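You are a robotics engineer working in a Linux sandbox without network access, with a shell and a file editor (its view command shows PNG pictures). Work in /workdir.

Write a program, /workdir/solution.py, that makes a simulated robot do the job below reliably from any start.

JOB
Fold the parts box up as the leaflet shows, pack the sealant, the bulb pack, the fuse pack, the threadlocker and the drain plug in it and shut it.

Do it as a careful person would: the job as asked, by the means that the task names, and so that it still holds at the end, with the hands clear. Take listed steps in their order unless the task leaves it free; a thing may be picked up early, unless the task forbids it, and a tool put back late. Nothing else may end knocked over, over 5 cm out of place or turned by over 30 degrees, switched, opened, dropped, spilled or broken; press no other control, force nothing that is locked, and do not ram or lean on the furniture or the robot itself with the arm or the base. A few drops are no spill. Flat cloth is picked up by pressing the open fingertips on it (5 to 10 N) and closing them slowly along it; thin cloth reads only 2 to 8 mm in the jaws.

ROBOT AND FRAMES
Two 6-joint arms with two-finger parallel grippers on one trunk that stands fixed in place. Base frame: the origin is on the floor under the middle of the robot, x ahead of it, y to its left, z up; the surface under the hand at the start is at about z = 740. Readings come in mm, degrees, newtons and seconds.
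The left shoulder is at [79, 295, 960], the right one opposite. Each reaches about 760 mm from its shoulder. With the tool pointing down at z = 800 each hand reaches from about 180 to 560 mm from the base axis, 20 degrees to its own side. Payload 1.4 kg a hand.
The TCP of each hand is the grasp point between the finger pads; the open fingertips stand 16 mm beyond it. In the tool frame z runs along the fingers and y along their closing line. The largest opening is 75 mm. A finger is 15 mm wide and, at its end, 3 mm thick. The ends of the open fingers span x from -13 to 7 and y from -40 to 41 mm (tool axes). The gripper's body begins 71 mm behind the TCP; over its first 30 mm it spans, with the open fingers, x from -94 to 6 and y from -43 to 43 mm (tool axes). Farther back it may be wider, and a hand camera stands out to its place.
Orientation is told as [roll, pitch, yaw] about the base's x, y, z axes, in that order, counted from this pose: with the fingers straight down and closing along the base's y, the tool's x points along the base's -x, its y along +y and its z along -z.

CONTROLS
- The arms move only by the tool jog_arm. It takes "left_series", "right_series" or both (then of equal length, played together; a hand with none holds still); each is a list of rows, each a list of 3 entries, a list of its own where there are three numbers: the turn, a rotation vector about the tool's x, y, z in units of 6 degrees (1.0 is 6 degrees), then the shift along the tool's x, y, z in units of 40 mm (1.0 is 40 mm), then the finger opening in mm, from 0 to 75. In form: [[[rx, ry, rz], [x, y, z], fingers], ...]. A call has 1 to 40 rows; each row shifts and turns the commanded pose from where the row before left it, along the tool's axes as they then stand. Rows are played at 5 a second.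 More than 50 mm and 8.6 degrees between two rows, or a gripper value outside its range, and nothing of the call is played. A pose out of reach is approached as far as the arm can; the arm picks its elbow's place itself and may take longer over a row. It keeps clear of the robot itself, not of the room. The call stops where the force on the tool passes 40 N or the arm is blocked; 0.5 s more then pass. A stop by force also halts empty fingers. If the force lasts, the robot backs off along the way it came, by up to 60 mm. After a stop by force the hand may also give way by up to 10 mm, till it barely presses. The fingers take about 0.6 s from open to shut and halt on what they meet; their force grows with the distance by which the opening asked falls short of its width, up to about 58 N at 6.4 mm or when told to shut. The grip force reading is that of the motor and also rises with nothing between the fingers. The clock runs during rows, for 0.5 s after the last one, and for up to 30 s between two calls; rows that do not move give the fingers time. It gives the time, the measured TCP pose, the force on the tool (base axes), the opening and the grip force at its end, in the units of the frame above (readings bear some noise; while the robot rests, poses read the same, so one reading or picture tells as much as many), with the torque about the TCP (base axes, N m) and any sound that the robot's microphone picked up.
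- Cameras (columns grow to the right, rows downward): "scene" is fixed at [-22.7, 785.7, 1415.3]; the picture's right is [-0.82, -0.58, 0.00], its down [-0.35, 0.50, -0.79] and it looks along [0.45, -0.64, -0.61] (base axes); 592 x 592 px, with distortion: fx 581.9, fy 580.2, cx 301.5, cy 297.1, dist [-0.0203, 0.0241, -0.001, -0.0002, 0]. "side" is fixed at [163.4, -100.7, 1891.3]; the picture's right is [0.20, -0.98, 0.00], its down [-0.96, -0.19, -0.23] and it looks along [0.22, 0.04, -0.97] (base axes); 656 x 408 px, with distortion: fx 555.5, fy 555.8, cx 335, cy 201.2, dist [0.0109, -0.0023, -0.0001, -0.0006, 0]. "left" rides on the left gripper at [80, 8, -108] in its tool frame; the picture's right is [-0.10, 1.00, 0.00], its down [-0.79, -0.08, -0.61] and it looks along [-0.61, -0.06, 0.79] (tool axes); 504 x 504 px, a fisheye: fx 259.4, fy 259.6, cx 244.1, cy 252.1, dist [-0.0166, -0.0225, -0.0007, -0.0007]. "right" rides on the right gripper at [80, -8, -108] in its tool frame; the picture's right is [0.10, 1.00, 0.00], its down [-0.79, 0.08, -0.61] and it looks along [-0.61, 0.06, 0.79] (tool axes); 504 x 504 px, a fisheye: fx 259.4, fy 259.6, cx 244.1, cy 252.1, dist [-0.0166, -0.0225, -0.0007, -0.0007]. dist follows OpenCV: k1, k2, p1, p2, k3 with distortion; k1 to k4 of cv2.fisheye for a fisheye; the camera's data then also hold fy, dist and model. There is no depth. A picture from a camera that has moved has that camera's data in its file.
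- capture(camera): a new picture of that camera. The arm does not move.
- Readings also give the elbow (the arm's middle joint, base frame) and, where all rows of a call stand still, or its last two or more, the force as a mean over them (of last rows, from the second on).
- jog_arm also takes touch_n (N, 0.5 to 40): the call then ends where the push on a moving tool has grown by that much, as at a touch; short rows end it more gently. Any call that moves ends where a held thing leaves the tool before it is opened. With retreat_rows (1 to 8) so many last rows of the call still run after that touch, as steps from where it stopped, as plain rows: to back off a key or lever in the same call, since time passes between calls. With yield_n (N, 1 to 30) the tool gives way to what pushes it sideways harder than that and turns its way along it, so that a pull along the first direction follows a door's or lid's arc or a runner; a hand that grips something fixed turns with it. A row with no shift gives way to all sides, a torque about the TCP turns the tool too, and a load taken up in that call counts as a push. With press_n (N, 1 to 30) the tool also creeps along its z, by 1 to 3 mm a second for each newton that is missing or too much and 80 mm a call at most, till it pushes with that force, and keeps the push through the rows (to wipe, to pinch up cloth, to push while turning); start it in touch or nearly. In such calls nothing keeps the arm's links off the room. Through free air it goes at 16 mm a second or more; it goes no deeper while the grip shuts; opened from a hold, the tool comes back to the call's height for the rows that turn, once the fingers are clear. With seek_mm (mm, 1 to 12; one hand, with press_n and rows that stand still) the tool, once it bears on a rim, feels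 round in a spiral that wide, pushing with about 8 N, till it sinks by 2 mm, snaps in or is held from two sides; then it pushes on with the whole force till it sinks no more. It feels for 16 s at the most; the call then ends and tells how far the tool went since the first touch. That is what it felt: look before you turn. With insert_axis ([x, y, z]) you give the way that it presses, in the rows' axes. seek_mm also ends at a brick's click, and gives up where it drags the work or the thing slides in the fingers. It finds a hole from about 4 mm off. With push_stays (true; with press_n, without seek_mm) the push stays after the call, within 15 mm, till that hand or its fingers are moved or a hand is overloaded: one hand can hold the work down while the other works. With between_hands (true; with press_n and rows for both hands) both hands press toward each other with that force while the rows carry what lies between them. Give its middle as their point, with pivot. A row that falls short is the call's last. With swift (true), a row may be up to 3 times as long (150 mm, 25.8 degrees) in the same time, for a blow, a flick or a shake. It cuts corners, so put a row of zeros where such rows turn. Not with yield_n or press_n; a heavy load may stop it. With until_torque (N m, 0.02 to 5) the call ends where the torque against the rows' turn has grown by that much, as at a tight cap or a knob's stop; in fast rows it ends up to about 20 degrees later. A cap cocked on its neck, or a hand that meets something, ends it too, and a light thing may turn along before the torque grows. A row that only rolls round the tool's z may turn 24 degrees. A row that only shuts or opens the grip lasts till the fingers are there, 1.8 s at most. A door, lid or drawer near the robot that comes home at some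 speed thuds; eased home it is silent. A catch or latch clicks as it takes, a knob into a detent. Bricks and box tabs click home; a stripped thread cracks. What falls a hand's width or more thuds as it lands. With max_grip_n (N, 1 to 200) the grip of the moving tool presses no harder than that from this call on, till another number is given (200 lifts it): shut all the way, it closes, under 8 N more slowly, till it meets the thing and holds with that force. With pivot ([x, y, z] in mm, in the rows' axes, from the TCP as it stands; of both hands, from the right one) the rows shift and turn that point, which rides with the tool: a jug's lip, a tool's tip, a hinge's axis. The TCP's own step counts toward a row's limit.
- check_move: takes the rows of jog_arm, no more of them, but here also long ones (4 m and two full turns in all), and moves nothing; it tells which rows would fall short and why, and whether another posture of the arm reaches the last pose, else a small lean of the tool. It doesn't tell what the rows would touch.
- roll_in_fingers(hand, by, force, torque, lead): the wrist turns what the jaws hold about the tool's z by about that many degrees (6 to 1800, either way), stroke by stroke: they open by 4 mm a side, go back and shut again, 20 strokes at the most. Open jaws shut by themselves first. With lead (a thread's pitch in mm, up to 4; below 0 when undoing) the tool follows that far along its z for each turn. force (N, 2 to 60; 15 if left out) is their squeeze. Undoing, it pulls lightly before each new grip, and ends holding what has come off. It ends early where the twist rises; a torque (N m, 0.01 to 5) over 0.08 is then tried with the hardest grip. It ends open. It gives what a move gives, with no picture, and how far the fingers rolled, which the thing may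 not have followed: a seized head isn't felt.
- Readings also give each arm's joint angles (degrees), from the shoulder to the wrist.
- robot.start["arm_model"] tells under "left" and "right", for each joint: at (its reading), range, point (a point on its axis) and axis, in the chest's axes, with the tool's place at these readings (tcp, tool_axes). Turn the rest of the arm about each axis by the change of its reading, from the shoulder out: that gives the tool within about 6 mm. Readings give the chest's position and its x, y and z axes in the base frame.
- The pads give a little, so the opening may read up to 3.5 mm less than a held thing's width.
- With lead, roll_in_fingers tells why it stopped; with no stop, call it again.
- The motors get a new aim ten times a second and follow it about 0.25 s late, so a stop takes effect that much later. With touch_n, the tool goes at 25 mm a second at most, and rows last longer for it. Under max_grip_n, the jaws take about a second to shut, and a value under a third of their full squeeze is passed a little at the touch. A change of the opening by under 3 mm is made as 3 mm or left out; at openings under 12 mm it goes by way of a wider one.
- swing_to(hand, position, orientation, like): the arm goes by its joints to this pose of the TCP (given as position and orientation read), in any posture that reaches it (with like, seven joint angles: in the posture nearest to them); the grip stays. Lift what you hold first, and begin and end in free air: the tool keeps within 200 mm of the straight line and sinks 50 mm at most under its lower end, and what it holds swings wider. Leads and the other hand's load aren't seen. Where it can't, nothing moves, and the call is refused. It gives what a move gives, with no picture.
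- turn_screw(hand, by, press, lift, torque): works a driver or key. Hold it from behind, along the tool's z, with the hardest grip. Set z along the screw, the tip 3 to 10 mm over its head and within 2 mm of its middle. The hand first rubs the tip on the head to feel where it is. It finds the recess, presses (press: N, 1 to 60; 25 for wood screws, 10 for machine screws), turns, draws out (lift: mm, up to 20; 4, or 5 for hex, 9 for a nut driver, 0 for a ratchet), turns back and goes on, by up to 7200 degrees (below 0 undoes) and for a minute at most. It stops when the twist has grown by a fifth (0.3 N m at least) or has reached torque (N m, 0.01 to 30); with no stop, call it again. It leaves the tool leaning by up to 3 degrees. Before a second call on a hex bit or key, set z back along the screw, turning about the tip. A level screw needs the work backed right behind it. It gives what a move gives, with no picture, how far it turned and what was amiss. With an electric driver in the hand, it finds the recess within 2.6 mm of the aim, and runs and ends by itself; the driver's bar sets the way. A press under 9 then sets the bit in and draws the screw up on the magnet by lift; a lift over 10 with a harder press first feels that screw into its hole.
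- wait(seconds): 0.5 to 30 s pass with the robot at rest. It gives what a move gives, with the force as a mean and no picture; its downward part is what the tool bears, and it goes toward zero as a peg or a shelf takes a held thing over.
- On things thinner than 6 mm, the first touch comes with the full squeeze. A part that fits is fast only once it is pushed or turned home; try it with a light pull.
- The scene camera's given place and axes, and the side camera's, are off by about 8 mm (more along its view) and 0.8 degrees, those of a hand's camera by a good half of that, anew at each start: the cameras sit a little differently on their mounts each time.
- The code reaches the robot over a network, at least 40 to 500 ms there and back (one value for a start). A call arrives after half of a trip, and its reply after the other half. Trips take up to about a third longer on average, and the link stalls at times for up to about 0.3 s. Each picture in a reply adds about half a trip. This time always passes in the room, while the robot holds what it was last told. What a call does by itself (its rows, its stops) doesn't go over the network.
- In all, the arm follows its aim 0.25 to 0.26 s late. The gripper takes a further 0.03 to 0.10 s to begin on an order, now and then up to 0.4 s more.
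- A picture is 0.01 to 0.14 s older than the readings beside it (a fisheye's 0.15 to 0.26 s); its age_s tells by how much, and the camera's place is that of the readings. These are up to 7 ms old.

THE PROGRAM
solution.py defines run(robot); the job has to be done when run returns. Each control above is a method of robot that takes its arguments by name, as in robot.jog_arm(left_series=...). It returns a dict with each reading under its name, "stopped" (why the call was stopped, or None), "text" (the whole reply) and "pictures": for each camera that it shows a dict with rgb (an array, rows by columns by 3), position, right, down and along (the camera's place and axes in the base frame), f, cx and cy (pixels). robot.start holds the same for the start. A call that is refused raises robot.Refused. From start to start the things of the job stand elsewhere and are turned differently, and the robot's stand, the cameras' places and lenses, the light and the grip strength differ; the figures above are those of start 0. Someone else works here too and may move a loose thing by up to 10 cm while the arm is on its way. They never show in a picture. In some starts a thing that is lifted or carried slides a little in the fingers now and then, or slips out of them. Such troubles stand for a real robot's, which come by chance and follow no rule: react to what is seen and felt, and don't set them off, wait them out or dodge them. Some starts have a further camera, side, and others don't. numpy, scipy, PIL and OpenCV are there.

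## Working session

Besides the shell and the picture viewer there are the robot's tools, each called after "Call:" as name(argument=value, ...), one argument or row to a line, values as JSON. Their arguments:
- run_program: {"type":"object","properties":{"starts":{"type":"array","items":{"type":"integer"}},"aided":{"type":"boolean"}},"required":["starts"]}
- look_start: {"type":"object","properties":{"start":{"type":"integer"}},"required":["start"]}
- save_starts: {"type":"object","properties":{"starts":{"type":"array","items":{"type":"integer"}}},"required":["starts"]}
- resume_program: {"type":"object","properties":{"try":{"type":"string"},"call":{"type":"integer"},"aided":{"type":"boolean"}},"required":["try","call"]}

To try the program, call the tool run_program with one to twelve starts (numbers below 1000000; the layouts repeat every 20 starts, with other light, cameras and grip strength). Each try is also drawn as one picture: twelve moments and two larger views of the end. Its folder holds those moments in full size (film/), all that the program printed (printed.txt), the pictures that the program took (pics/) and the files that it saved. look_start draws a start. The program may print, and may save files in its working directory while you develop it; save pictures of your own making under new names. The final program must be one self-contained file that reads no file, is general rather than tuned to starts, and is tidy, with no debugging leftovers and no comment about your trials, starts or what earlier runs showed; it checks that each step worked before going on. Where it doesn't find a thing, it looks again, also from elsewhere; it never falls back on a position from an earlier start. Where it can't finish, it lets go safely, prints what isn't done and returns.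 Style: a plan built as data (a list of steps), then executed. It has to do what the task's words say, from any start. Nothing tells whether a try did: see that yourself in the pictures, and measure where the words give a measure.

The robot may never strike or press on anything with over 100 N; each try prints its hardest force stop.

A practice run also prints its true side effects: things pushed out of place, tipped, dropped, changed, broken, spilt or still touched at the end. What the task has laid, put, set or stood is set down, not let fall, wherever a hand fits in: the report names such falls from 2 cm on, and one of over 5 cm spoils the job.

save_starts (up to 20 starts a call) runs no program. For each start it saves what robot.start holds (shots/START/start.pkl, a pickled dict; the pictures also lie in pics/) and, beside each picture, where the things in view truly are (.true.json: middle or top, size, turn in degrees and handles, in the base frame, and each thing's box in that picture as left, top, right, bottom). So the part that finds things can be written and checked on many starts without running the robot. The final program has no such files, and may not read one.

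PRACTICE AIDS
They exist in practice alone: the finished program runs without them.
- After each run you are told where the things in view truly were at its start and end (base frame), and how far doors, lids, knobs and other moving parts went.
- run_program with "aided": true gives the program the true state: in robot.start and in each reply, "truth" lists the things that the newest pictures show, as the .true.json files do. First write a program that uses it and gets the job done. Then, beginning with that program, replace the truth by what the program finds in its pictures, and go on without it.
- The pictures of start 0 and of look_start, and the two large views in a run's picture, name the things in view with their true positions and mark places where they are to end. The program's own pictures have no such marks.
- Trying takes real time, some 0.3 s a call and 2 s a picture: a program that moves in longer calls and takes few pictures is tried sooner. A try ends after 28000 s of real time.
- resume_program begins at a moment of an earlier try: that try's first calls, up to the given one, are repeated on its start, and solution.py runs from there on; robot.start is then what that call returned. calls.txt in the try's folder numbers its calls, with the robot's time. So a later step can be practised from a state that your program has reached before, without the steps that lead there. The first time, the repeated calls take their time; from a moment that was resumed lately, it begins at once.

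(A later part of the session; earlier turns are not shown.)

Call:
resume_program(
  try="031_start0",
  call=123,
  aided=true,
)

```text
start 0: the program ran to its end; ended at 335 s after 32 calls; force stops 0; side effects: kit box front is still touched; kit box roll is still touched; kit box inner is still touched; kit box lid is still touched; picture: runs/033_start0/film.png
truly, at the start (base frame, mm): parts box middle [379.0, 64.0, 741.0], turned 3.0 degrees; sealant middle [486.0, -311.0, 751.0], turned 105.0 degrees; parts box inside top [379.0, 66.0, 743.0], turned 3.0 degrees; bulb pack middle [421.0, -202.0, 751.0], turned 12.0 degrees; fuse pack middle [570.0, -217.0, 749.0], turned -45.0 degrees; threadlocker middle [595.0, 478.0, 750.0], turned -70.0 degrees; drain plug middle [497.0, 384.0, 751.0], turned 11.0 degrees; parts box back wall middle [373.0, 172.0, 741.0], turned to -0.0 degrees (shut 90.0, open 0.0); parts box lid middle [367.0, 275.0, 741.0], turned to 0.0 degrees (shut 90.0, open 0.0); parts box left lid wing middle [250.0, 272.0, 741.0], turned to 0.0 degrees (shut 90.0, open 0.0); parts box left back ear middle [245.0, 164.0, 741.0], turned to 0.0 degrees (shut 90.0, open 0.0); parts box lid flap middle [362.0, 373.0, 741.0], turned to 0.0 degrees (shut 90.0, open 0.0); parts box right lid wing middle [484.0, 285.0, 741.0], turned to 0.0 degrees (shut 90.0, open 0.0); parts box right back ear middle [501.0, 179.0, 741.0], turned to 0.0 degrees (shut 90.0, open 0.0); parts box left side middle [251.0, 57.0, 741.0], turned to 0.0 degrees (shut 90.0, open 0.0); parts box right side middle [507.0, 71.0, 741.0], turned to 0.0 degrees (shut 90.0, open 0.0)
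truly, at the end (base frame, mm): parts box middle [376.0, -60.0, 741.0], turned 0.0 degrees; sealant middle [489.0, -299.0, 751.0], turned 107.0 degrees; parts box inside top [376.0, -58.0, 743.0], turned 0.0 degrees; bulb pack middle [341.0, -450.0, 751.0], turned 12.0 degrees; fuse pack middle [570.0, -217.0, 749.0], turned -45.0 degrees; threadlocker middle [595.0, 478.0, 750.0], turned -70.0 degrees; drain plug middle [497.0, 384.0, 751.0], turned 11.0 degrees; parts box wall top middle [376.0, -138.0, 798.0], turned to 9.9 degrees (shut 90.0, open 0.0); parts box inner wall middle [376.0, -112.0, 797.0], turned to 87.7 degrees (shut 90.0, open 0.0); parts box lid middle [375.0, 152.0, 741.0], turned to -0.0 degrees (shut 90.0, open 0.0); parts box front wall middle [376.0, -140.0, 768.0], turned to 92.4 degrees (shut 90.0, open 0.0); parts box lid flap middle [375.0, 249.0, 749.0], turned to 18.7 degrees (shut 90.0, open 0.0); parts box right front ear middle [460.0, -116.0, 769.0], turned to 139.1 degrees (shut 90.0, open 0.0); parts box left front ear middle [291.0, -116.0, 769.0], turned to 139.3 degrees (shut 90.0, open 0.0); parts box left lid wing middle [259.0, 155.0, 748.0], turned to 17.7 degrees (shut 90.0, open 0.0); parts box right lid wing middle [492.0, 155.0, 747.0], turned to 16.8 degrees (shut 90.0, open 0.0)
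truly, parts that move: parts box back wall turns from 90 (shut) to 0 (open) degrees: -0 at the start, -0 to -0 on the way, -0 at the end; parts box lid turns from 90 (shut) to 0 (open) degrees: 0 at the start, 0 to 0 on the way, -0 at the end; parts box left lid wing turns from 90 (shut) to 0 (open) degrees: 0 at the start, 0 to 17.7 on the way, 17.7 at the end; parts box left back ear turns from 90 (shut) to 0 (open) degrees: 0 at the start, 0 to 0 on the way, 0 at the end; parts box lid flap turns from 90 (shut) to 0 (open) degrees: 0 at the start, 0 to 18.7 on the way, 18.7 at the end; parts box right lid wing turns from 90 (shut) to 0 (open) degrees: 0 at the start, 0 to 16.8 on the way, 16.8 at the end; parts box right back ear turns from 90 (shut) to 0 (open) degrees: 0 at the start, 0 to 0 on the way, 0 at the end; parts box left side turns from 90 (shut) to 0 (open) degrees: 0 at the start, 0 to 0 on the way, 0 at the end
  pk 1.3 [  -0.2 -142.2   54. ] [ 0.  -0.8  2. ] 60.2 #127 {'IW': 50, 'WT': 10, 'flap': 19, 'FW': 41, 'FFE': 66, 'NFE': 67, 'NWi': 18, 'FWi': 17} [376. -59.] 0
  pk 1.8 [  -0.5 -125.1   60.9] [-4.2  0.8  0. ] 60.2 #130 {'IW': 61, 'WT': 11, 'FW': 49, 'FFE': 70, 'NFE': 70}
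  pk 2.4 [  -0.3 -115.4   55.6] [ 1.4 -1.2 -0.8] 60.2 #132 {'IW': 79, 'WT': 14}
  pk 1.8 [  -0.3 -106.9   58. ] [-2.4 -2.3  4.8] 60.2 #134 {'IW': 82, 'FW': 58, 'FFE': 80, 'NFE': 80}
  pk 7.3 [  0.1 -97.8  60. ] [-1.7 -1.3  9.4] 60.2 #137 {'FW': 68, 'FFE': 94, 'NFE': 95}
  pk 11.1 [  0.9 -88.7  58.3] [-0.5  1.  16.7] 57.5 #140 {'FW': 77, 'FFE': 110, 'NFE': 110}
  pk 19.6 [  1.2 -71.2  48.7] [-1.9  6.  18.8] 54.3 #143 {'IW': 80, 'FW': 94, 'FFE': 140, 'NFE': 140}
  pk 17.9 [ -1.  -70.8  46.4] [-5.1  8.3 26.2] 47.2 #146 {}
  pk 19.7 [ -1.7 -69.4  42.4] [-3.2 10.6 36.6] 39.4 #149 {'IW': 85, 'WT': 12}
  pk [  0.9 -63.9  51.2] [-2.2 -2.1 12.4] 32.7 #151 {'WT': 10, 'IW': 88}
  pk [  0.9 -63.9  51.3] [-2.1 -1.8 11.1] 32.7 #153 {'FW': 92}
#155 {} [376. -60.] 0
```

```bash
cd /workdir/dev; python3 show.py 033 right,scene 130 200 380; python3 tr.py 033 124 200
```

```text
124 r 32 tip [ 375.2 -246.4   79.9] F [2.8, -2.0, 1.0] w 60.2 0.0  
125 r 3 tip [ 374.9 -212.7   62.4] F [1.7, -0.6, 1.2] w 60.2 0.0  
126 r 3 tip [ 375.8 -201.2   54. ] F [0.0, -0.8, 2.0] w 60.2 0.0  
128 r 4 tip [ 375.  -184.1   55.8] F [3.7, -2.5, 0.8] w 60.2 0.1  
129 r 1 tip [ 375.5 -184.1   60.9] F [-4.2, 0.8, 0.0] w 60.2 0.1  
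131 r 3 tip [ 375.7 -174.4   55.6] F [1.4, -1.2, -0.8] w 60.2 0.0  
133 r 2 tip [ 375.7 -165.9   58. ] F [-2.4, -2.3, 4.8] w 60.2 0.4  
135 r 2 tip [ 375.7 -159.2   60.4] F [-3.0, -3.0, 8.4] w 60.2 0.2  
136 r 1 tip [ 376.1 -156.8   60. ] F [-1.7, -1.3, 9.4] w 60.2 0.6  
138 r 2 tip [ 376.2 -147.3   59.3] F [-2.7, -0.7, 12.5] w 57.5 1.0  
139 r 1 tip [ 376.9 -147.7   58.3] F [-0.5, 1.0, 16.7] w 57.5 1.6  
141 r 2 tip [ 377.4 -128.9   49.1] F [-4.5, 2.1, 15.8] w 54.0 2.6  
142 r 2 tip [ 377.2 -130.2   48.7] F [-1.9, 6.0, 18.8] w 54.3 4.0  
144 r 2 tip [ 377.2 -128.4   48.1] F [-4.2, 9.7, 23.3] w 47.5 6.1  
145 r 2 tip [ 375.  -129.8   46.4] F [-5.1, 8.3, 26.2] w 47.2 5.5  
147 r 2 tip [ 373.9 -128.    42.8] F [-3.4, 9.4, 31.5] w 39.4 17.2  
148 r 2 tip [ 374.3 -128.4   42.4] F [-3.2, 10.6, 36.6] w 39.4 17.5  
150 r 15 tip [ 376.9 -122.9   51.2] F [-2.2, -2.1, 12.4] w 32.7 21.1  
152 r 4 tip [ 376.9 -122.9   51.3] F [-2.1, -1.8, 11.1] w 32.7 20.9  
```

View /workdir/v/m.png

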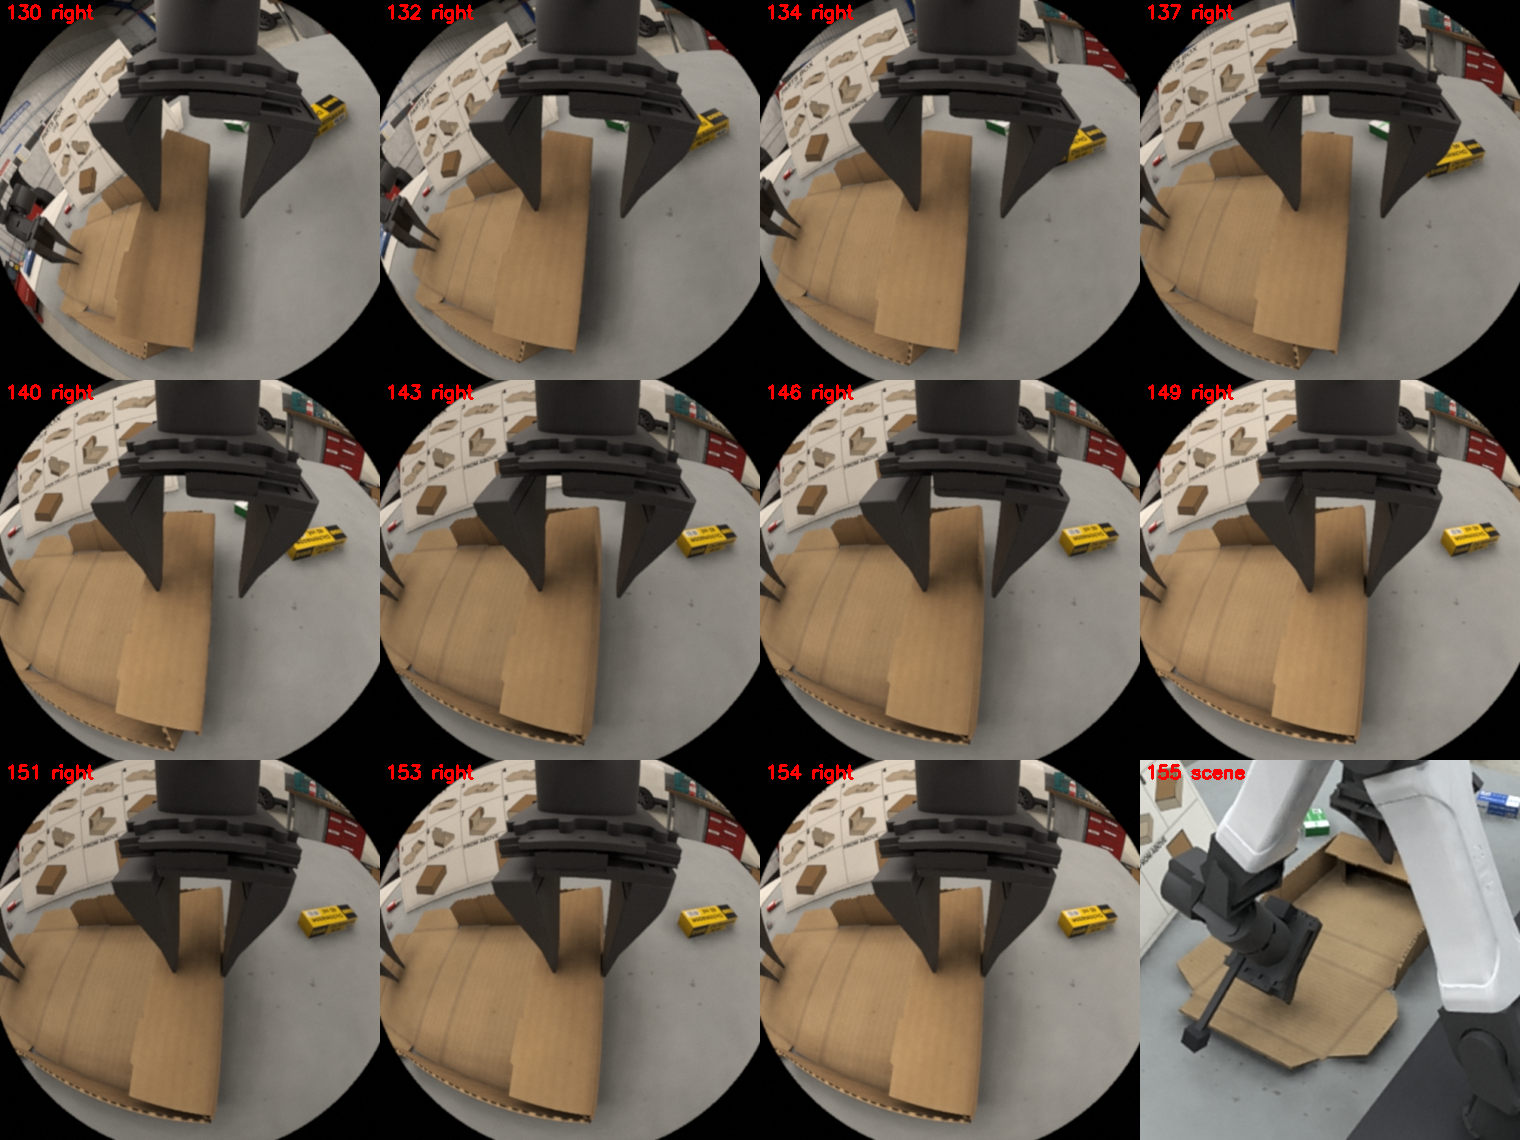

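```bash
cd /workdir; python3 - <<'E'
s=open('src/p6_fold.py').read()
s=s.replace("hinge = vec(101.5 * s, 78.2 * e, 30)","hinge = vec(101.5 * s, 78.2 * e, 35)")
s=s.replace("np.linspace(peak, 66, 7)[1:]","np.linspace(peak, 84, 7)[1:]").replace("turned(66, 26","turned(84, 26")
open('src/p6_fold.py','w').write(s)
E
cat > solution.py <<'E'
import sys; sys.path.insert(0,'/workdir/dev')
from proto import *
def run(robot,pose=None):
    tap,b,f=resume(robot,'028',85);R,L=f.front,f.back
    try:
        f.fold_over(R,'far side',-55,90,38,0,160,4);f.see('f',FS=88)
        f.fold_over(R,'near side',-55,90,38,0,155,4);f.see('f',NS=88)
        f.raise_hand(L,80);f.hold(L,0,235)
        f.fold_ear(R,'far','front',152,3,10);f.see('f','scene',FFE=85)
        f.fold_ear(R,'near','front',152,3);f.see('f','scene',NFE=85)
    except Trouble as e: print('TROUBLE',e)
    finally: tap.save()
E
cat runs/031*/solution.py; cd dev; python3 dry.py
```

```text
import sys; sys.path.insert(0,'/workdir/dev')
from proto import *
def run(robot,pose=None):
    tap,b,f=resume(robot,'028',85);R,L=f.front,f.back
    try:
        f.raise_hand(L,40);f.hold(L,0,235,above=60)
        f.fold_ear(R,'far','front',110,3,15);f.see('f',FFE=62)
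        f.fold_ear(R,'near','front',110,3);f.see('f',NFE=62)
        f.raise_front();f.see('f',FW=47,WT=31,IW=31)
        f.roll_front();f.see('f','scene')
    except Trouble as e: print('TROUBLE',e)
    finally: tap.save()
-- 
time 78.79999999999998
```

Call:
resume_program(
  try="028_start0",
  call=85,
  aided=true,
)

```text
start 0: the program ran to its end; ended at 311 s after 44 calls; force stops 0; side effects: kit box lid is still touched; picture: runs/034_start0/film.png
truly, at the start (base frame, mm): parts box middle [379.0, 64.0, 741.0], turned 3.0 degrees; sealant middle [486.0, -311.0, 751.0], turned 105.0 degrees; parts box inside top [379.0, 66.0, 743.0], turned 3.0 degrees; bulb pack middle [421.0, -202.0, 751.0], turned 12.0 degrees; fuse pack middle [570.0, -217.0, 749.0], turned -45.0 degrees; threadlocker middle [595.0, 478.0, 750.0], turned -70.0 degrees; drain plug middle [497.0, 384.0, 751.0], turned 11.0 degrees; parts box back wall middle [373.0, 172.0, 741.0], turned to -0.0 degrees (shut 90.0, open 0.0); parts box lid middle [367.0, 275.0, 741.0], turned to 0.0 degrees (shut 90.0, open 0.0); parts box left lid wing middle [250.0, 272.0, 741.0], turned to 0.0 degrees (shut 90.0, open 0.0); parts box left back ear middle [245.0, 164.0, 741.0], turned to 0.0 degrees (shut 90.0, open 0.0); parts box lid flap middle [362.0, 373.0, 741.0], turned to 0.0 degrees (shut 90.0, open 0.0); parts box right lid wing middle [484.0, 285.0, 741.0], turned to 0.0 degrees (shut 90.0, open 0.0); parts box right back ear middle [501.0, 179.0, 741.0], turned to 0.0 degrees (shut 90.0, open 0.0); parts box left side middle [251.0, 57.0, 741.0], turned to 0.0 degrees (shut 90.0, open 0.0); parts box right side middle [507.0, 71.0, 741.0], turned to 0.0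 degrees (shut 90.0, open 0.0)
truly, at the end (base frame, mm): parts box middle [376.0, -59.0, 742.0], turned 0.0 degrees; sealant middle [489.0, -299.0, 751.0], turned 107.0 degrees; parts box inside top [376.0, -58.0, 743.0], turned 0.0 degrees; bulb pack middle [341.0, -450.0, 751.0], turned 12.0 degrees; fuse pack middle [570.0, -217.0, 749.0], turned -45.0 degrees; threadlocker middle [595.0, 478.0, 750.0], turned -70.0 degrees; drain plug middle [497.0, 384.0, 751.0], turned 11.0 degrees; parts box lid middle [375.0, 152.0, 741.0], turned to 0.1 degrees (shut 90.0, open 0.0); parts box lid flap middle [375.0, 249.0, 749.0], turned to 18.7 degrees (shut 90.0, open 0.0); parts box left front ear middle [293.0, -141.0, 776.0], turned to 84.0 degrees (shut 90.0, open 0.0); parts box left lid wing middle [259.0, 155.0, 748.0], turned to 17.7 degrees (shut 90.0, open 0.0); parts box right lid wing middle [492.0, 155.0, 747.0], turned to 16.8 degrees (shut 90.0, open 0.0); parts box left side middle [266.0, -60.0, 767.0], turned to 71.4 degrees (shut 90.0, open 0.0); parts box back wall middle [375.0, 49.0, 742.0], turned to -0.2 degrees (shut 90.0, open 0.0); parts box front wall middle [376.0, -168.0, 742.0], turned to 0.2 degrees (shut 90.0, open 0.0); parts box wall top middle [376.0, -198.0, 742.0], turned to 4.5 degrees (shut 90.0, open 0.0)
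truly, parts that move: parts box back wall turns from 90 (shut) to 0 (open) degrees: -0 at the start, -1.6 to -0 on the way, -0.2 at the end; parts box lid turns from 90 (shut) to 0 (open) degrees: 0 at the start, 0 to 1.3 on the way, 0.1 at the end; parts box left lid wing turns from 90 (shut) to 0 (open) degrees: 0 at the start, 0 to 17.7 on the way, 17.7 at the end; parts box left back ear turns from 90 (shut) to 0 (open) degrees: 0 at the start, -6.4 to 0 on the way, -6.4 at the end; parts box lid flap turns from 90 (shut) to 0 (open) degrees: 0 at the start, 0 to 18.7 on the way, 18.7 at the end; parts box right lid wing turns from 90 (shut) to 0 (open) degrees: 0 at the start, 0 to 16.9 on the way, 16.8 at the end; parts box right back ear turns from 90 (shut) to 0 (open) degrees: 0 at the start, -10.6 to 0 on the way, -0.8 at the end; parts box left side turns from 90 (shut) to 0 (open) degrees: 0 at the start, 0 to 79.6 on the way, 71.4 at the end
  pk far side [ 44.1 -51.8  20.8] [ 2.4 -2.1 10.6] 55.9 #89 {'FFE': -10, 'FS': 140, 'FBE': -10, 'WT': 4, 'NBE': -6, 'IW': 12, 'NS': 80} [376. -59.] 0
  pk far side [ 44.1 -51.8  20.8] [ 2.4 -2.1 10.6] 55.9 #91 {}
#93 {'FFE': -1, 'FS': 83, 'FBE': -1}
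  pk near side [-19.  -64.2  15.1] [-2.3  1.5  1. ] 55.6 #97 {'NFE': -6}
  pk near side [-19.  -64.2  15.1] [-2.3  1.5  1. ] 55.6 #99 {}
#101 {'NS': 72}
  pk [ 105.5 -126.    31.6] [-3.  -0.1  0.6] 2.4 #109 {'flap': 19, 'NWi': 18, 'FWi': 17}
  pk [ 83.  -37.2  34.8] [-3.1 -0.1 -0.4] 2.4 #111 {'FFE': 151, 'lid': 1, 'BW': -2}
#117 {'FFE': 84}
  pk [-110.9 -116.4   32.2] [ 0.6 -0.3  1.6] 2.4 #121 {'NFE': 5}
  pk [-95.3 -47.1  38. ] [0.  1.  2.8] 2.4 #123 {'NFE': 151, 'BW': 0}
#129 {'lid': 0, 'NFE': 84}
```

```bash
cd /workdir/dev; python3 show.py 034 right,scene 86 200 380; python3 tr.py 034 86 102
```

```text
86 r 14 tip [ 464.5 -109.6   94.3] F [-7.4, 0.0, -0.9] w 55.6 0.0  
87 r 4 tip [ 464.9 -110.6   42.8] F [-0.1, 1.3, 1.9] w 55.6 0.0  
88 r 13 tip [ 420.1 -110.8   20.8] F [2.4, -2.1, 10.6] w 55.9 1.6  
92 r 11 tip [ 464.4 -110.1   82.4] F [-1.3, 0.8, -1.8] w 55.6 0.1  
94 r 14 tip [ 283.6 -111.9   92.9] F [5.5, 1.2, -1.2] w 55.6 0.0  
95 r 4 tip [ 281.5 -112.5   41.5] F [1.0, -0.6, 2.7] w 55.6 0.0  
96 r 14 tip [ 357.  -123.2   15.1] F [-2.3, 1.5, 1.0] w 55.6 0.1  
100 r 10 tip [ 289.3 -110.9   83.2] F [-0.6, -0.2, -4.1] w 55.6 0.2  
102 l 9 tip [373.9  -4.9  81. ] F [-0.2, 0.7, -3.4] w 24.0 0.0  
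```

View /workdir/v/m.png

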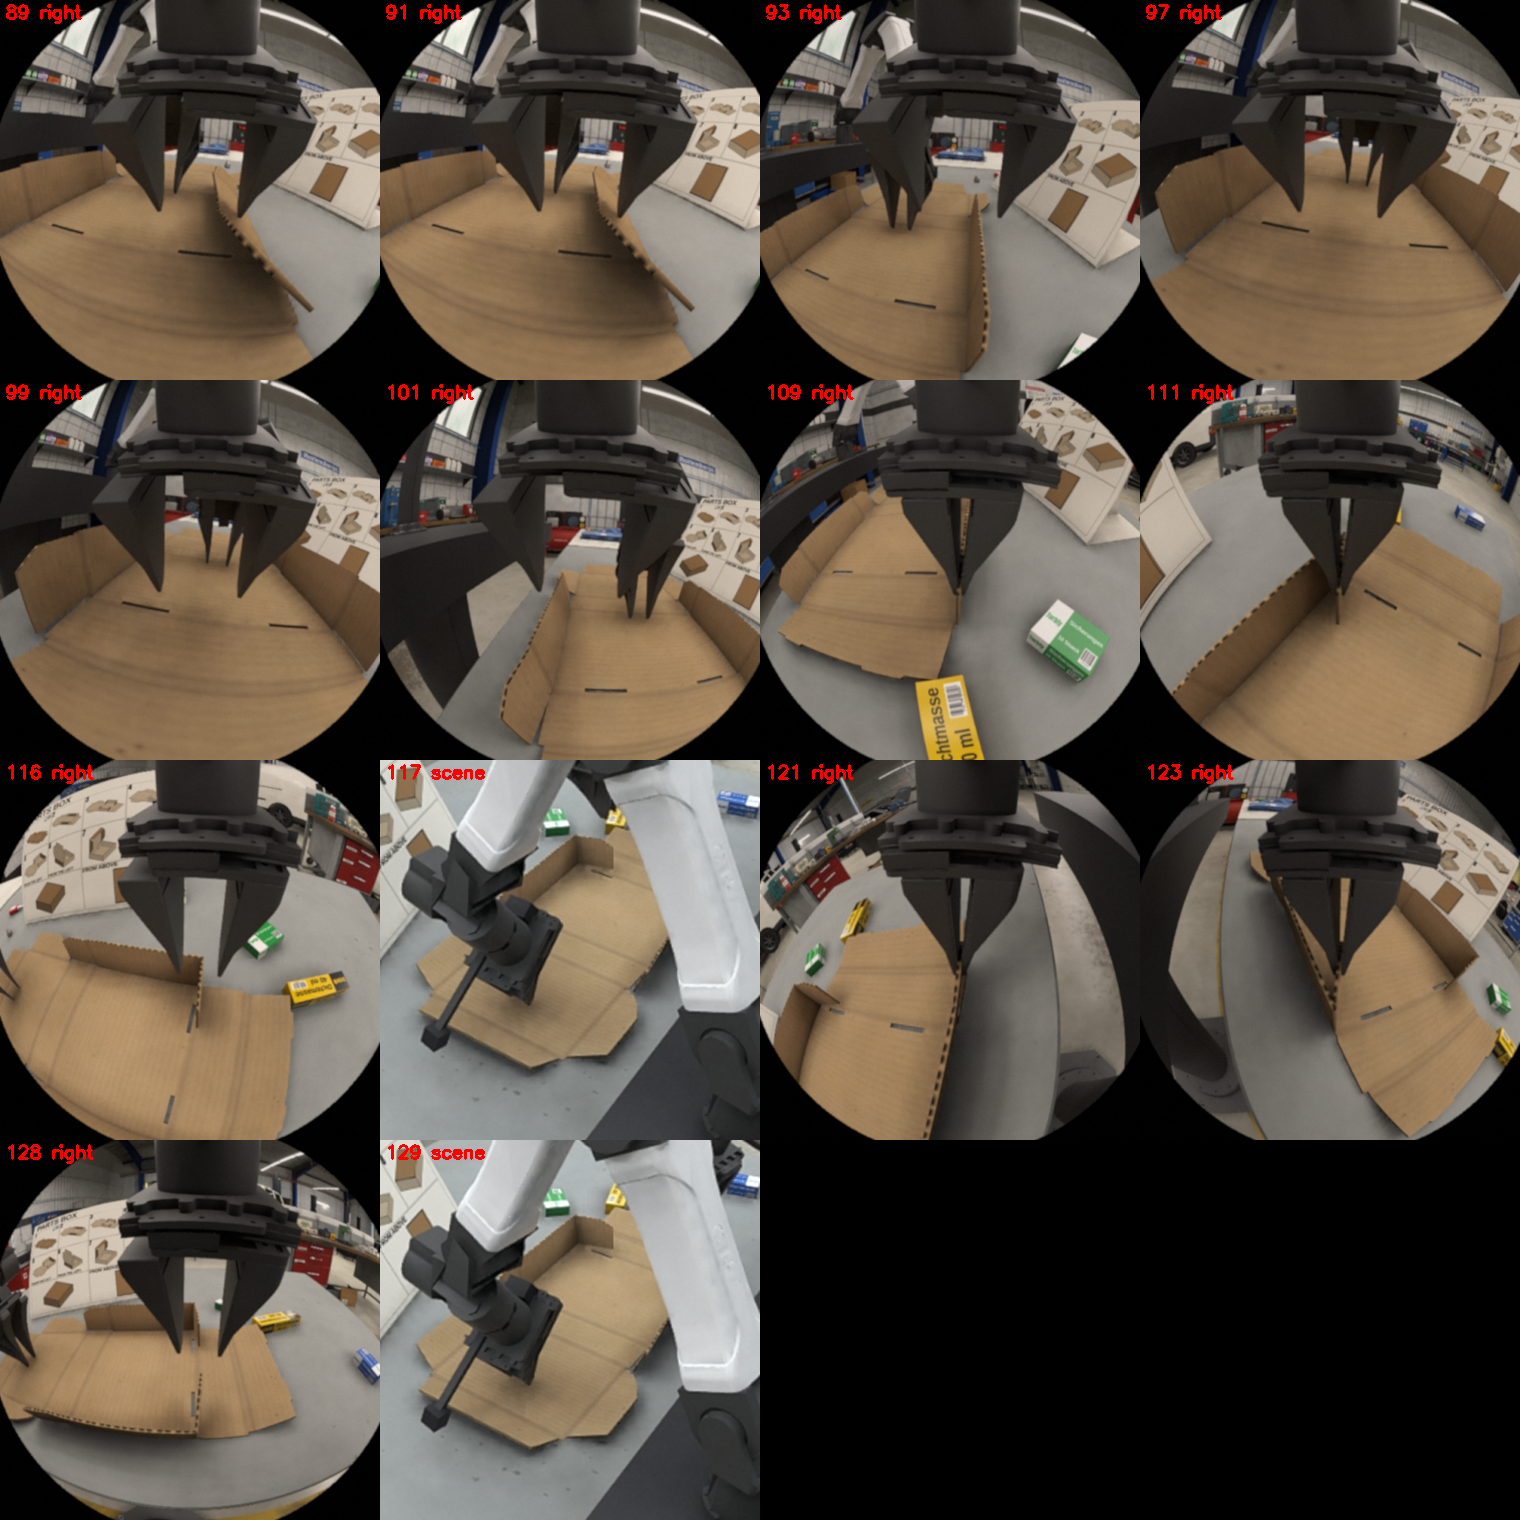

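```bash
cd /workdir/dev; python3 tr.py 034 102 108; python3 tr.py 028 8 62 | awk '{print}' | cut -c1-110
```

```text
102 l 9 tip [373.9  -4.9  81. ] F [-0.2, 0.7, -3.4] w 24.0 0.0  
103 l 10 tip [374.6 171.3  78.3] F [4.6, -1.8, -0.6] w 24.0 0.0  
104 l 4 tip [374.8 171.8  15.7] F [0.6, -0.3, 2.5] w 24.0 0.1  
105 l 7 tip [367.4 175.6  -0.3] F [1.5, 0.2, 20.2] w 24.3 0.6  
106 r 22 tip [ 482.1 -183.7   96. ] F [-10.1, -1.3, -0.2] w 31.6 0.2  
107 r 5 tip [ 482.3 -184.9   34.6] F [0.9, -0.6, 1.5] w 31.6 0.1  
108 r 5 tip [ 481.5 -185.    31.6] F [-3.0, -0.1, 0.6] w 2.4 24.9  
8 r 16 tip [388.  -94.   51.7] F [-5.1, -2.9, 0.7] w 59.9 0.0  
9 l 28 tip [360.6 365.6  50.4] F [-1.4, -1.7, 0.9] w 59.9 0.1  
10 l 2 tip [360.3 365.7  11. ] F [-0.6, -0.5, 2.3] w 59.9 0.1  
10 r 2 tip [386.4 -93.7  11. ] F [-0.8, -1.2, 1.8] w 59.9 0.0  
11 l 4 tip [357.7 364.2   0.3] F [2.6, -0.2, 12.1] w 59.9 0.0  
11 r 4 tip [382.9 -96.    0.3] F [-1.4, 0.0, 8.7] w 59.9 0.0  
12 l 20 tip [370.3 233.1   1.2] F [-4.5, 3.3, 7.9] w 59.9 0.1  
12 r 20 tip [ 365.9 -223.3    0.5] F [2.6, 4.9, 7.1] w 59.9 0.1  
14 l 6 tip [373.3 210.9   0.9] F [-0.7, 3.8, 7.9] w 59.9 0.1  
14 r 6 tip [ 356.4 -247.8   -1.7] F [1.4, 5.5, 5.4] w 59.9 0.0  
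16 l 3 tip [369.9 197.7   0.9] F [-2.7, 5.0, 8.5] w 59.9 0.0  
16 r 3 tip [ 355.9 -258.5   -1.7] F [1.8, 6.1, 5.6] w 59.9 0.1  
18 l 5 tip [369.9 201.2  64.2] F [1.1, 1.2, -2.3] w 59.9 0.0  
18 r 5 tip [ 355.5 -255.2   61.3] F [-0.7, 0.3, -1.9] w 59.9 0.0  
20 l 20 tip [330.7 328.9 200.2] F [-1.2, -0.7, -1.8] w 59.9 0.1  
21 r 28 tip [ 358.8 -220.9   33.3] F [0.4, -1.3, -0.8] w 72.9 0.2  
22 r 2 tip [ 358.6 -220.6    9. ] F [0.5, 0.2, 1.9] w 72.9 0.1  
23 r 5 tip [ 357.2 -220.2   -1.5] F [-0.3, -1.3, 21.7] w 72.9 0.0  
24 r 5 tip [ 357.1 -217.5   -1.4] F [0.0, -5.7, 18.9] w 62.1 13.9  
25 r 9 tip [ 358.6 -203.9   21.8] F [-1.7, -10.8, 17.8] w 50.5 7.7  
26 r 11 tip [ 360.8 -210.4   75.8] F [2.9, 3.5, -0.3] w 72.6 0.0  
28 r 28 tip [ 503.7 -113.3   35.7] F [6.8, 3.2, 1.7] w 69.7 0.0  
29 r 2 tip [ 504.  -113.9    9.9] F [-0.2, 0.9, 1.2] w 69.7 0.0  
30 r 6 tip [ 498.1 -112.5   -3.6] F [2.3, 0.9, 20.5] w 69.4 0.1  
31 r 5 tip [ 493.7 -113.1   -4.4] F [7.8, 2.4, 19.2] w 62.4 14.3  
32 r 7 tip [ 476.5 -115.9    7. ] F [4.8, 0.6, 17.5] w 36.2 0.0  
33 r 11 tip [ 496.4 -115.5   68.2] F [1.1, 0.8, -2.3] w 68.0 0.1  
35 r 8 tip [ 243.3 -116.5   34.1] F [2.8, 3.3, -2.0] w 68.0 0.0  
36 r 2 tip [ 242.6 -116.4    6.8] F [-0.2, -1.2, 3.0] w 68.0 0.0  
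37 r 5 tip [ 242.7 -115.8   -1.1] F [-0.6, -0.3, 22.3] w 67.8 0.0  
38 r 5 tip [ 246.9 -115.8   -1.3] F [-6.4, -1.3, 20.5] w 56.7 15.3  
39 r 7 tip [ 262.7 -114.3   11.2] F [-7.8, -3.6, 17.5] w 32.4 0.1  
40 r 13 tip [ 248.7 -116.1   67.6] F [4.4, 2.4, -1.1] w 68.6 0.0  
42 r 14 tip [ 333.3 -330.2  200.3] F [4.1, 0.4, 0.0] w 68.6 0.1  
43 l 19 tip [495.4 184.7  35.2] F [-10.5, 3.2, 1.0] w 59.9 0.0  
44 l 2 tip [493.  184.6   8.5] F [-3.6, 2.5, 2.0] w 59.9 0.1  
45 l 6 tip [488.4 183.4  -5.4] F [2.2, -0.5, 19.9] w 59.9 0.0  
46 l 5 tip [484.7 183.6  -5.3] F [5.6, 0.0, 18.7] w 47.5 16.3  
47 l 8 tip [475.5 183.8   8.6] F [6.8, -1.0, 16.8] w 41.3 15.2  
48 l 12 tip [489.3 185.1  65.4] F [-0.5, -1.1, -3.0] w 61.3 0.0  
50 l 7 tip [249.  182.6  37.1] F [2.7, -1.6, -1.4] w 61.3 0.0  
51 l 2 tip [248.7 182.5   9.2] F [-0.3, 0.2, 3.1] w 61.3 0.1  
52 l 5 tip [248.5 182.3  -0.5] F [-2.2, -0.6, 25.8] w 61.0 0.0  
53 l 5 tip [251.9 182.7  -0.3] F [-7.1, -0.2, 21.5] w 51.6 11.5  
54 l 7 tip [259.2 184.8  13.9] F [-5.0, -0.9, 15.5] w 40.5 4.3  
55 l 13 tip [251.6 183.4  65.3] F [0.6, 0.0, -1.2] w 61.3 0.1  
57 l 20 tip [376.1 256.3  35. ] F [-2.8, -1.2, 0.3] w 61.3 0.1  
58 l 2 tip [375.5 257.6  10.4] F [-0.3, 1.0, 2.6] w 61.3 0.1  
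59 l 5 tip [373.9 254.9  -3.4] F [-0.8, 2.3, 19.9] w 61.3 0.0  
60 l 5 tip [373.7 251.8  -3.4] F [-0.5, 4.5, 17.8] w 54.0 15.1  
61 l 7 tip [373.9 244.   13. ] F [-1.3, 6.5, 15.3] w 44.3 4.3  
62 l 11 tip [375.1 252.1  65.7] F [3.1, -2.8, -0.9] w 60.2 0.1  
```

```bash
cd /workdir/runs; for r in 02[1-8]*; do echo == $r; grep -h "side" $r/printed.txt | grep pk | cut -c1-170 | head -6; done; python3 - <<'E'
import pickle,glob
for r in sorted(glob.glob('/workdir/runs/0[12]*')):
    try: log=pickle.load(open(r+'/log.pkl','rb'))
    except Exception as e: continue
    out=[]
    F=None
    for i,x in enumerate(log):
        rep=x[-1]
        if not isinstance(rep,dict): continue
        if 'right_contact_force' in rep: F=rep['right_contact_force']
        d={t['name'][10:]:t['now'] for t in rep.get('truth',[]) if 'now' in t}
        for s in('left','right'):
            if d.get(s+' side',0)>60: out.append((i,s[0],round(d[s+' side']),d.get(s+' front ear'),F if d[s+' side']>100 else ''))
    o=[a for k,a in enumerate(out) if not any(b[1:3]==a[1:3] for b in out[max(0,k-3):k])]
    if any(a[2]>141 for a in o): print(r[-10:],o)
E
```

```text
== 021_start0
== 022_start0
== 023_start0
== 024_start0
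== 025_start0
== 026_start0
== 027_start0
== 028_start0
025_start0 [(80, 'l', 143, -17.2, [-5.9, -1.7, 14.9]), (81, 'l', 144, -18.9, [-5.9, -1.7, 14.9]), (82, 'l', 149, -34.7, [-5.6, -5.4, 19.1]), (83, 'l', 159, -69.5, [-2.9, -3.9, 16.7]), (85, 'l', 158, -69.0, [-3.3, 1.6, 4.9]), (87, 'l', 90, -36.6, ''), (98, 'l', 82, -35.9, '')]
028_start0 [(69, 'r', 139, -8.9, [4.3, -0.8, 7.8]), (73, 'r', 83, -0.7, ''), (77, 'l', 140, -10.1, [-6.4, -1.3, 9.1]), (79, 'l', 74, -0.6, ''), (83, 'l', 143, -18.3, [-7.2, -2.4, 11.7]), (84, 'l', 144, -19.7, [-7.2, -2.4, 11.7]), (85, 'l', 80, -6.4, ''), (89, 'r', 104, 7.2, [-0.8, -1.8, 0.0]), (91, 'r', 107, 6.6, [0.9, -0.4, 0.5]), (93, 'r', 83, 0.9, ''), (97, 'l', 108, 13.4, [-3.2, -4.0, 3.7]), (99, 'l', 110, 8.7, [-7.8, -3.5, 2.3]), (101, 'l', 80, 1.9, ''), (108, 'r', 82, 1.2, ''), (110, 'l', 80, 1.9, '')]
029_start0 [(69, 'r', 139, -8.9, [4.3, -0.8, 7.8]), (73, 'r', 83, -0.7, ''), (77, 'l', 140, -10.1, [-6.4, -1.3, 9.1]), (79, 'l', 74, -0.6, ''), (83, 'l', 143, -18.3, [-7.2, -2.4, 11.7]), (84, 'l', 144, -19.7, [-7.2, -2.4, 11.7]), (85, 'l', 80, -6.4, ''), (90, 'r', 83, -0.7, ''), (92, 'r', 84, -0.3, ''), (100, 'l', 80, -6.4, ''), (102, 'l', 79, 1.1, ''), (107, 'l', 79, 84.3, '')]
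```

```bash
cd /workdir/dev; cat > an8.py <<'E'
from lib import *
import glob
rows=[]
for run,calls in (('028',(11,23,30,37,45,52,59)),('034',(105,))):
    log=pickle.load(open(glob.glob(f'/workdir/runs/{run}*')[0]+'/log.pkl','rb'))
    for i in calls:
        n,k,r=log[i]
        for h in SIDE:
            if h+'_series' not in k: continue
            s=SIDE[h];x=k['extra']['arms'][h];q=joints_for(s,read_pose(r,h))[0];qc=joints_for(s,x['sent'])[0]
            d=qc-q-x['heading']*vec(0.25, 0.65, 0.6, 0.45, 0.5, 0.35)
            T=forward(s,q+CAL0[h][0]);w=r[h+'_grip_width']
            pts=[vec(a,b*w/2,16) for a in(7,-5) for b in(-1,1)];p=min(pts,key=lambda p:apply(T,p)[2])
            J=jacobian(s,q,p);z=apply(T,p)[2]-740
            print(run,i,h,'low z %.1f'%z,'hidden %.1f'%(2.8-z),'servo by joint',np.round(-J[2]*np.radians(d)*1000,1),'F',r[h+'_contact_force'],d)
E
python3 an8.py
```

```text
028 11 left low z -1.6 hidden 4.4 servo by joint [ 0.  10.   1.7  0.1 -0.   0. ] F [2.6, -0.2, 12.1] [-0.   1.8  0.5  0.2 -0.   0.1]
028 11 right low z -1.7 hidden 4.5 servo by joint [ 0.  16.1  3.7  0.2 -0.   0. ] F [-1.4, 0.0, 8.7] [-0.1  2.4  0.9  0.3  0.3  0.3]
028 23 right low z -4.2 hidden 7.0 servo by joint [-0.  19.3  5.6  0.2  0.7  0. ] F [-0.3, -1.3, 21.7] [ 0.2  4.   2.   1.3 -1.4  0. ]
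028 30 right low z -5.8 hidden 8.6 servo by joint [-0.  60.5 12.8  0.   3.2  0. ] F [2.3, 0.9, 20.5] [ 0.3  7.1  3.  -0.3 -4.3 -0.1]
028 37 right low z -2.3 hidden 5.1 servo by joint [-0.  13.3  1.3  4.7  0.2  0. ] F [-0.6, -0.3, 22.3] [ 0.2  3.6  0.8 -4.8 -1.2  0.1]
028 45 left low z -7.7 hidden 10.5 servo by joint [-0.  51.6 11.2 -0.1  3.5 -0. ] F [2.2, -0.5, 19.9] [ 0.2  6.6  2.9  0.6 -3.8  0.3]
028 52 left low z -2.0 hidden 4.8 servo by joint [ 0.   8.5  1.1  3.5  0.6 -0. ] F [-2.2, -0.6, 25.8] [-0.2  2.8  0.7 -4.6 -2.1 -0.3]
028 59 left low z -4.6 hidden 7.4 servo by joint [-0.  21.8  3.   3.3  0.3 -0. ] F [-0.8, 2.3, 19.9] [ 0.3  4.3  1.3 -3.8 -1.2  0.1]
034 105 left low z -4.3 hidden 7.1 servo by joint [-0.  24.1  6.4  0.7  9.2  0. ] F [1.5, 0.2, 20.2] [0.  4.4 2.  1.6 7.1 0.4]
```

```bash
cd /workdir; python3 - <<'E'
s=open('src/p6_fold.py').read()
a=s.index('    def fold_over');b=s.index('    def fold_ear')
s=s[:a]+'''    def fold_over(self, arm, name, along, yaw, pitch, peak, press, dwell):
        """Takes a raised panel by its edge, folds it over as far as `peak` and keeps it pressed there."""
        panel, start = PANELS[name], self.box.angles[name]
        out, axis, length = panel.outward, fold_axis(name), panel.length
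        hinge = panel.hinge + abs(axis) * along
        at = fingertip(np.sign(rz(yaw)[:, 1] @ out), 56) + 6 * X
        radius = length - 18

        def tip(u, z, push=0, toward=90):
            c, s = cos_sin(toward)
            return self.way(hand_pose(hinge + u * out + z * Z, yaw, pitch, at=at), 56, push * (c * Z - s * out), at)

        def behind(angle, push=0, gap=1.4):
            c, s = cos_sin(angle)
            return tip(radius * c + gap * s, radius * s - gap * c, push, min(160, 1.25 * angle - 22.5))

        def resistance(angle):
            return 5 * min(1, (angle - start + 5) / 55)

        c, s = cos_sin(start)
        depth = min(length * s - 4, 18)
        self.bench.travel(arm, tip(length * c + 10, length * s + 35))
        self.bench.move(arm, tip(length * c + 10, length * s - depth), step=15)
        ways = []
        for angle in np.arange(start, 90, 8):
            c, s = cos_sin(angle)
            share = (angle - start) / (90 - start)
            ways.append(tip(length * c - 9 * max(0, 1 - angle / 70), length * s - depth - (18 - depth) * share, 0.8 * resistance(angle)))
        ways += [behind(angle, resistance(angle)) for angle in np.linspace(90, 136, 7)]
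        self.bench.move(arm, *ways, step=8, still=1)
        self.peek(arm, name)
        for share in (0.6, 1):
            self.bench.move(arm, behind(136 + (peak - 136) * share, 5 + (press - 5) * share), step=4, still=1)
            self.peek(arm, name)
        self.bench.hands.robot.wait(seconds=dwell)
        self.peek(arm, name)
        back = [behind(angle, gap=4) for angle in np.arange(peak - 10, 85, -12)]
        self.bench.move(arm, *back, tip(16, radius), tip(16, length + 25), step=14)

'''+s[b:]
open('src/p6_fold.py','w').write(s)
E
cat > solution.py <<'E'
import sys; sys.path.insert(0,'/workdir/dev')
from proto import *
def run(robot,pose=None):
    tap,b,f=resume(robot,'028',85);R,L=f.front,f.back
    try:
        f.fold_over(R,'far side',-55,90,38,156,21,15);f.see('f',FS=88,FFE=-15)
        f.fold_over(R,'near side',-55,90,38,156,21,15);f.see('f',NS=88,NFE=-15)
        f.raise_hand(L,80);f.hold(L,0,235)
        f.fold_ear(R,'far','front',152,3,10);f.see('f',FFE=85)
        f.fold_ear(R,'near','front',152,3);f.see('f','scene',NFE=85)
    except Trouble as e: print('TROUBLE',e)
    finally: tap.save()
E
cd dev; python3 dry.py
```

```text
-- 
time 86.0
```

Call:
resume_program(
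  try="028_start0",
  call=85,
  aided=true,
)

```text
start 0: the program ran to its end; ended at 311 s after 39 calls; force stops 0; side effects: kit box lid is still touched; picture: runs/035_start0/film.png
truly, at the start (base frame, mm): parts box middle [379.0, 64.0, 741.0], turned 3.0 degrees; sealant middle [486.0, -311.0, 751.0], turned 105.0 degrees; parts box inside top [379.0, 66.0, 743.0], turned 3.0 degrees; bulb pack middle [421.0, -202.0, 751.0], turned 12.0 degrees; fuse pack middle [570.0, -217.0, 749.0], turned -45.0 degrees; threadlocker middle [595.0, 478.0, 750.0], turned -70.0 degrees; drain plug middle [497.0, 384.0, 751.0], turned 11.0 degrees; parts box back wall middle [373.0, 172.0, 741.0], turned to -0.0 degrees (shut 90.0, open 0.0); parts box lid middle [367.0, 275.0, 741.0], turned to 0.0 degrees (shut 90.0, open 0.0); parts box left lid wing middle [250.0, 272.0, 741.0], turned to 0.0 degrees (shut 90.0, open 0.0); parts box left back ear middle [245.0, 164.0, 741.0], turned to 0.0 degrees (shut 90.0, open 0.0); parts box lid flap middle [362.0, 373.0, 741.0], turned to 0.0 degrees (shut 90.0, open 0.0); parts box right lid wing middle [484.0, 285.0, 741.0], turned to 0.0 degrees (shut 90.0, open 0.0); parts box right back ear middle [501.0, 179.0, 741.0], turned to 0.0 degrees (shut 90.0, open 0.0); parts box left side middle [251.0, 57.0, 741.0], turned to 0.0 degrees (shut 90.0, open 0.0); parts box right side middle [507.0, 71.0, 741.0], turned to 0.0 degrees (shut 90.0, open 0.0)
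truly, at the end (base frame, mm): parts box middle [375.0, -60.0, 742.0], turned 0.0 degrees; sealant middle [489.0, -300.0, 751.0], turned 107.0 degrees; parts box inside top [375.0, -58.0, 743.0], turned 0.0 degrees; bulb pack middle [341.0, -450.0, 751.0], turned 12.0 degrees; fuse pack middle [570.0, -217.0, 749.0], turned -45.0 degrees; threadlocker middle [595.0, 478.0, 750.0], turned -70.0 degrees; drain plug middle [497.0, 384.0, 751.0], turned 11.0 degrees; parts box lid middle [375.0, 152.0, 741.0], turned to 0.5 degrees (shut 90.0, open 0.0); parts box lid flap middle [375.0, 249.0, 749.0], turned to 18.7 degrees (shut 90.0, open 0.0); parts box right front ear middle [450.0, -141.0, 771.0], turned to 83.7 degrees (shut 90.0, open 0.0); parts box left lid wing middle [259.0, 155.0, 748.0], turned to 17.7 degrees (shut 90.0, open 0.0); parts box right lid wing middle [492.0, 155.0, 747.0], turned to 16.8 degrees (shut 90.0, open 0.0); parts box front wall middle [375.0, -168.0, 742.0], turned to 0.5 degrees (shut 90.0, open 0.0); parts box right side middle [479.0, -60.0, 768.0], turned to 84.2 degrees (shut 90.0, open 0.0); parts box back wall middle [375.0, 49.0, 742.0], turned to -0.6 degrees (shut 90.0, open 0.0); parts box wall top middle [375.0, -198.0, 742.0], turned to 4.8 degrees (shut 90.0, open 0.0)
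truly, parts that move: parts box back wall turns from 90 (shut) to 0 (open) degrees: -0 at the start, -4 to 1 on the way, -0.6 at the end; parts box lid turns from 90 (shut) to 0 (open) degrees: 0 at the start, 0 to 3.1 on the way, 0.5 at the end; parts box left lid wing turns from 90 (shut) to 0 (open) degrees: 0 at the start, 0 to 17.7 on the way, 17.7 at the end; parts box left back ear turns from 90 (shut) to 0 (open) degrees: 0 at the start, -73.1 to 0 on the way, -41.6 at the end; parts box lid flap turns from 90 (shut) to 0 (open) degrees: 0 at the start, 0 to 18.7 on the way, 18.7 at the end; parts box right lid wing turns from 90 (shut) to 0 (open) degrees: 0 at the start, 0 to 16.8 on the way, 16.8 at the end; parts box right back ear turns from 90 (shut) to 0 (open) degrees: 0 at the start, -71.9 to 0 on the way, -40.8 at the end; parts box left side turns from 90 (shut) to 0 (open) degrees: 0 at the start, 0 to 159.2 on the way, 95.2 at the end
  pk far side [ 46.8 -53.   25.7] [5.6 0.1 2.4] 55.9 #89 {'FFE': -1, 'FS': 135, 'FBE': -1, 'WT': 4, 'NBE': -6, 'IW': 12, 'NS': 80} [376. -59.] 0
  pk far side [ 38.8 -55.1  19. ] [ 6.   0.7 14.1] 55.9 #91 {'FFE': -17, 'FS': 143, 'FBE': -17}
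  pk far side [ 35.2 -55.4  15.2] [ 7.4 -1.6 20.9] 55.9 #93 {'FFE': -34, 'FS': 149, 'FBE': -34}
  pk far side [ 35.2 -55.4  15.2] [ 7.4 -1.6 20.9] 55.9 #95 {'FFE': -66, 'FS': 159, 'FBE': -72}
#97 {'FFE': -37, 'FS': 95, 'FBE': -41} [375. -59.] 0
  pk near side [-44.7 -52.7  30.9] [-4.8  0.5  3.1] 55.6 #101 {'NFE': -6, 'NS': 136}
  pk near side [-39.6 -54.1  25. ] [-8.4  0.2 13.1] 55.9 #103 {'NFE': -22, 'NS': 145, 'NBE': -22}
  pk near side [-36.5 -54.3  20.3] [-7.1 -1.3 18.7] 55.9 #105 {'NFE': -54, 'NS': 155, 'NBE': -54}
  pk near side [-36.5 -54.3  20.3] [-7.1 -1.3 18.7] 55.9 #107 {'NFE': -70, 'NS': 159, 'NBE': -73}
#109 {'NFE': -40, 'NS': 95, 'NBE': -42} [376. -60.] 0
  pk [ 130.3 -116.    31.3] [-3.3 -1.1  0.8] 2.4 #117 {'flap': 19, 'NWi': 18, 'FWi': 17, 'FS': 88}
  pk [ 79.4 -36.8  31.8] [-4.4 -0.6 -2. ] 2.4 #119 {'FFE': 151, 'lid': 3, 'FS': 85, 'BW': -4}
#124 {'lid': 0, 'FFE': 84, 'BW': -1} [375. -60.] 0
TROUBLE the right arm does not reach [ 248. -165.  849.]
```

```bash
cd /workdir; python3 - <<'E'
s=open('src/p6_fold.py').read()
a=s.index('    def fold_ear');b=s.index('    def on_inner_wall')
s=s[:a]+'''    def fold_ear(self, arm, side, end, peak, dwell=0, pitch=0):
        """Grips an ear of a standing side and turns it in about its crease, as far as `peak`."""
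        s, e = {"far": 1, "near": -1}[side], {"back": 1, "front": -1}[end]
        wall = side + " side"
        hinge = vec(101.5 * s, 78.2 * e, 35)
        grip = hand_pose(hinge + Y * e * (39 + 5 * s), -90 * s * e, pitch)
        rest = first = self.box.angles[f"{side} {end} ear"]

        def turned(angle, opening, height=0, lean=88):
            pose = about(hinge, Z, s * e * angle) @ grip
            pose = about(apply(pose, fingertip()), Z, s * e * max(0, first - angle)) @ pose
            return self.way(shifted(about(PANELS[wall].hinge, fold_axis(wall), lean - 90) @ pose, Z * height), opening)

        while first < rest + 55 and joints_for(arm.side, turned(first, 0).pose)[1] < 3:
            first += 3
        wide, lean = min(75, 30 + first - rest), self.box.angles[wall]
        self.bench.travel(arm, turned(rest, wide, 55, lean))
        self.bench.move(arm, turned(rest, wide, 0, lean), step=15)
        self.bench.move(arm, *(turned(rest + (first - rest) * share, wide * (1 - share) + 10 * share) for share in (0.25, 0.5, 0.75, 1)))
        self.bench.move(arm, turned(first, 0), still=4, max_grip_n=25)
        self.peek(arm)
        self.bench.move(arm, *(turned(angle, 0) for angle in np.linspace(first, peak, 20)[1:]), step=10, rotation=8, still=5 * dwell)
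        self.peek(arm)
        self.bench.move(arm, *(turned(angle, 0) for angle in np.linspace(peak, 86, 9)[1:]), turned(86, 0, lean=95), step=10, rotation=8.2)
        self.peek(arm)
        self.bench.move(arm, turned(86, 26, lean=95), still=1, max_grip_n=200)
        self.bench.move(arm, turned(86, 26, 55, 95), step=20)

'''+s[b:]
open('src/p6_fold.py','w').write(s)
E
cat > solution.py <<'E'
import sys; sys.path.insert(0,'/workdir/dev')
from proto import *
def run(robot,pose=None):
    tap,b,f=resume(robot,'035',108);R,L=f.front,f.back
    try:
        f.raise_hand(L,80);f.hold(L,0,235)
        f.fold_ear(R,'far','front',152,3,10);f.see('f',FFE=85)
        f.fold_ear(R,'near','front',152,3);f.see('f','scene',NFE=85)
        f.raise_front();f.see('f','scene',FW=47,WT=15,IW=45)
    except Trouble as e: print('TROUBLE',e)
    finally: tap.save()
E
cd dev; python3 dry.py; tail -5 ../runs/035*/calls.txt; sed -n 108,111p ../runs/035*/calls.txt | cut -c1-80
```

```text
-- 
  tight right fold_ear 597 {'joint': (3, [25, 5, 148, 25, 91, 115])}
time 99.89999999999998
120 304.4 s wait
121 307.6 s jog_arm
122 308.9 s jog_arm
123 310.2 s jog_arm
124 310.5 s capture
108 273.5 s jog_arm
109 273.8 s capture
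110 276.4 s jog_arm
111 279.0 s jog_arm
```

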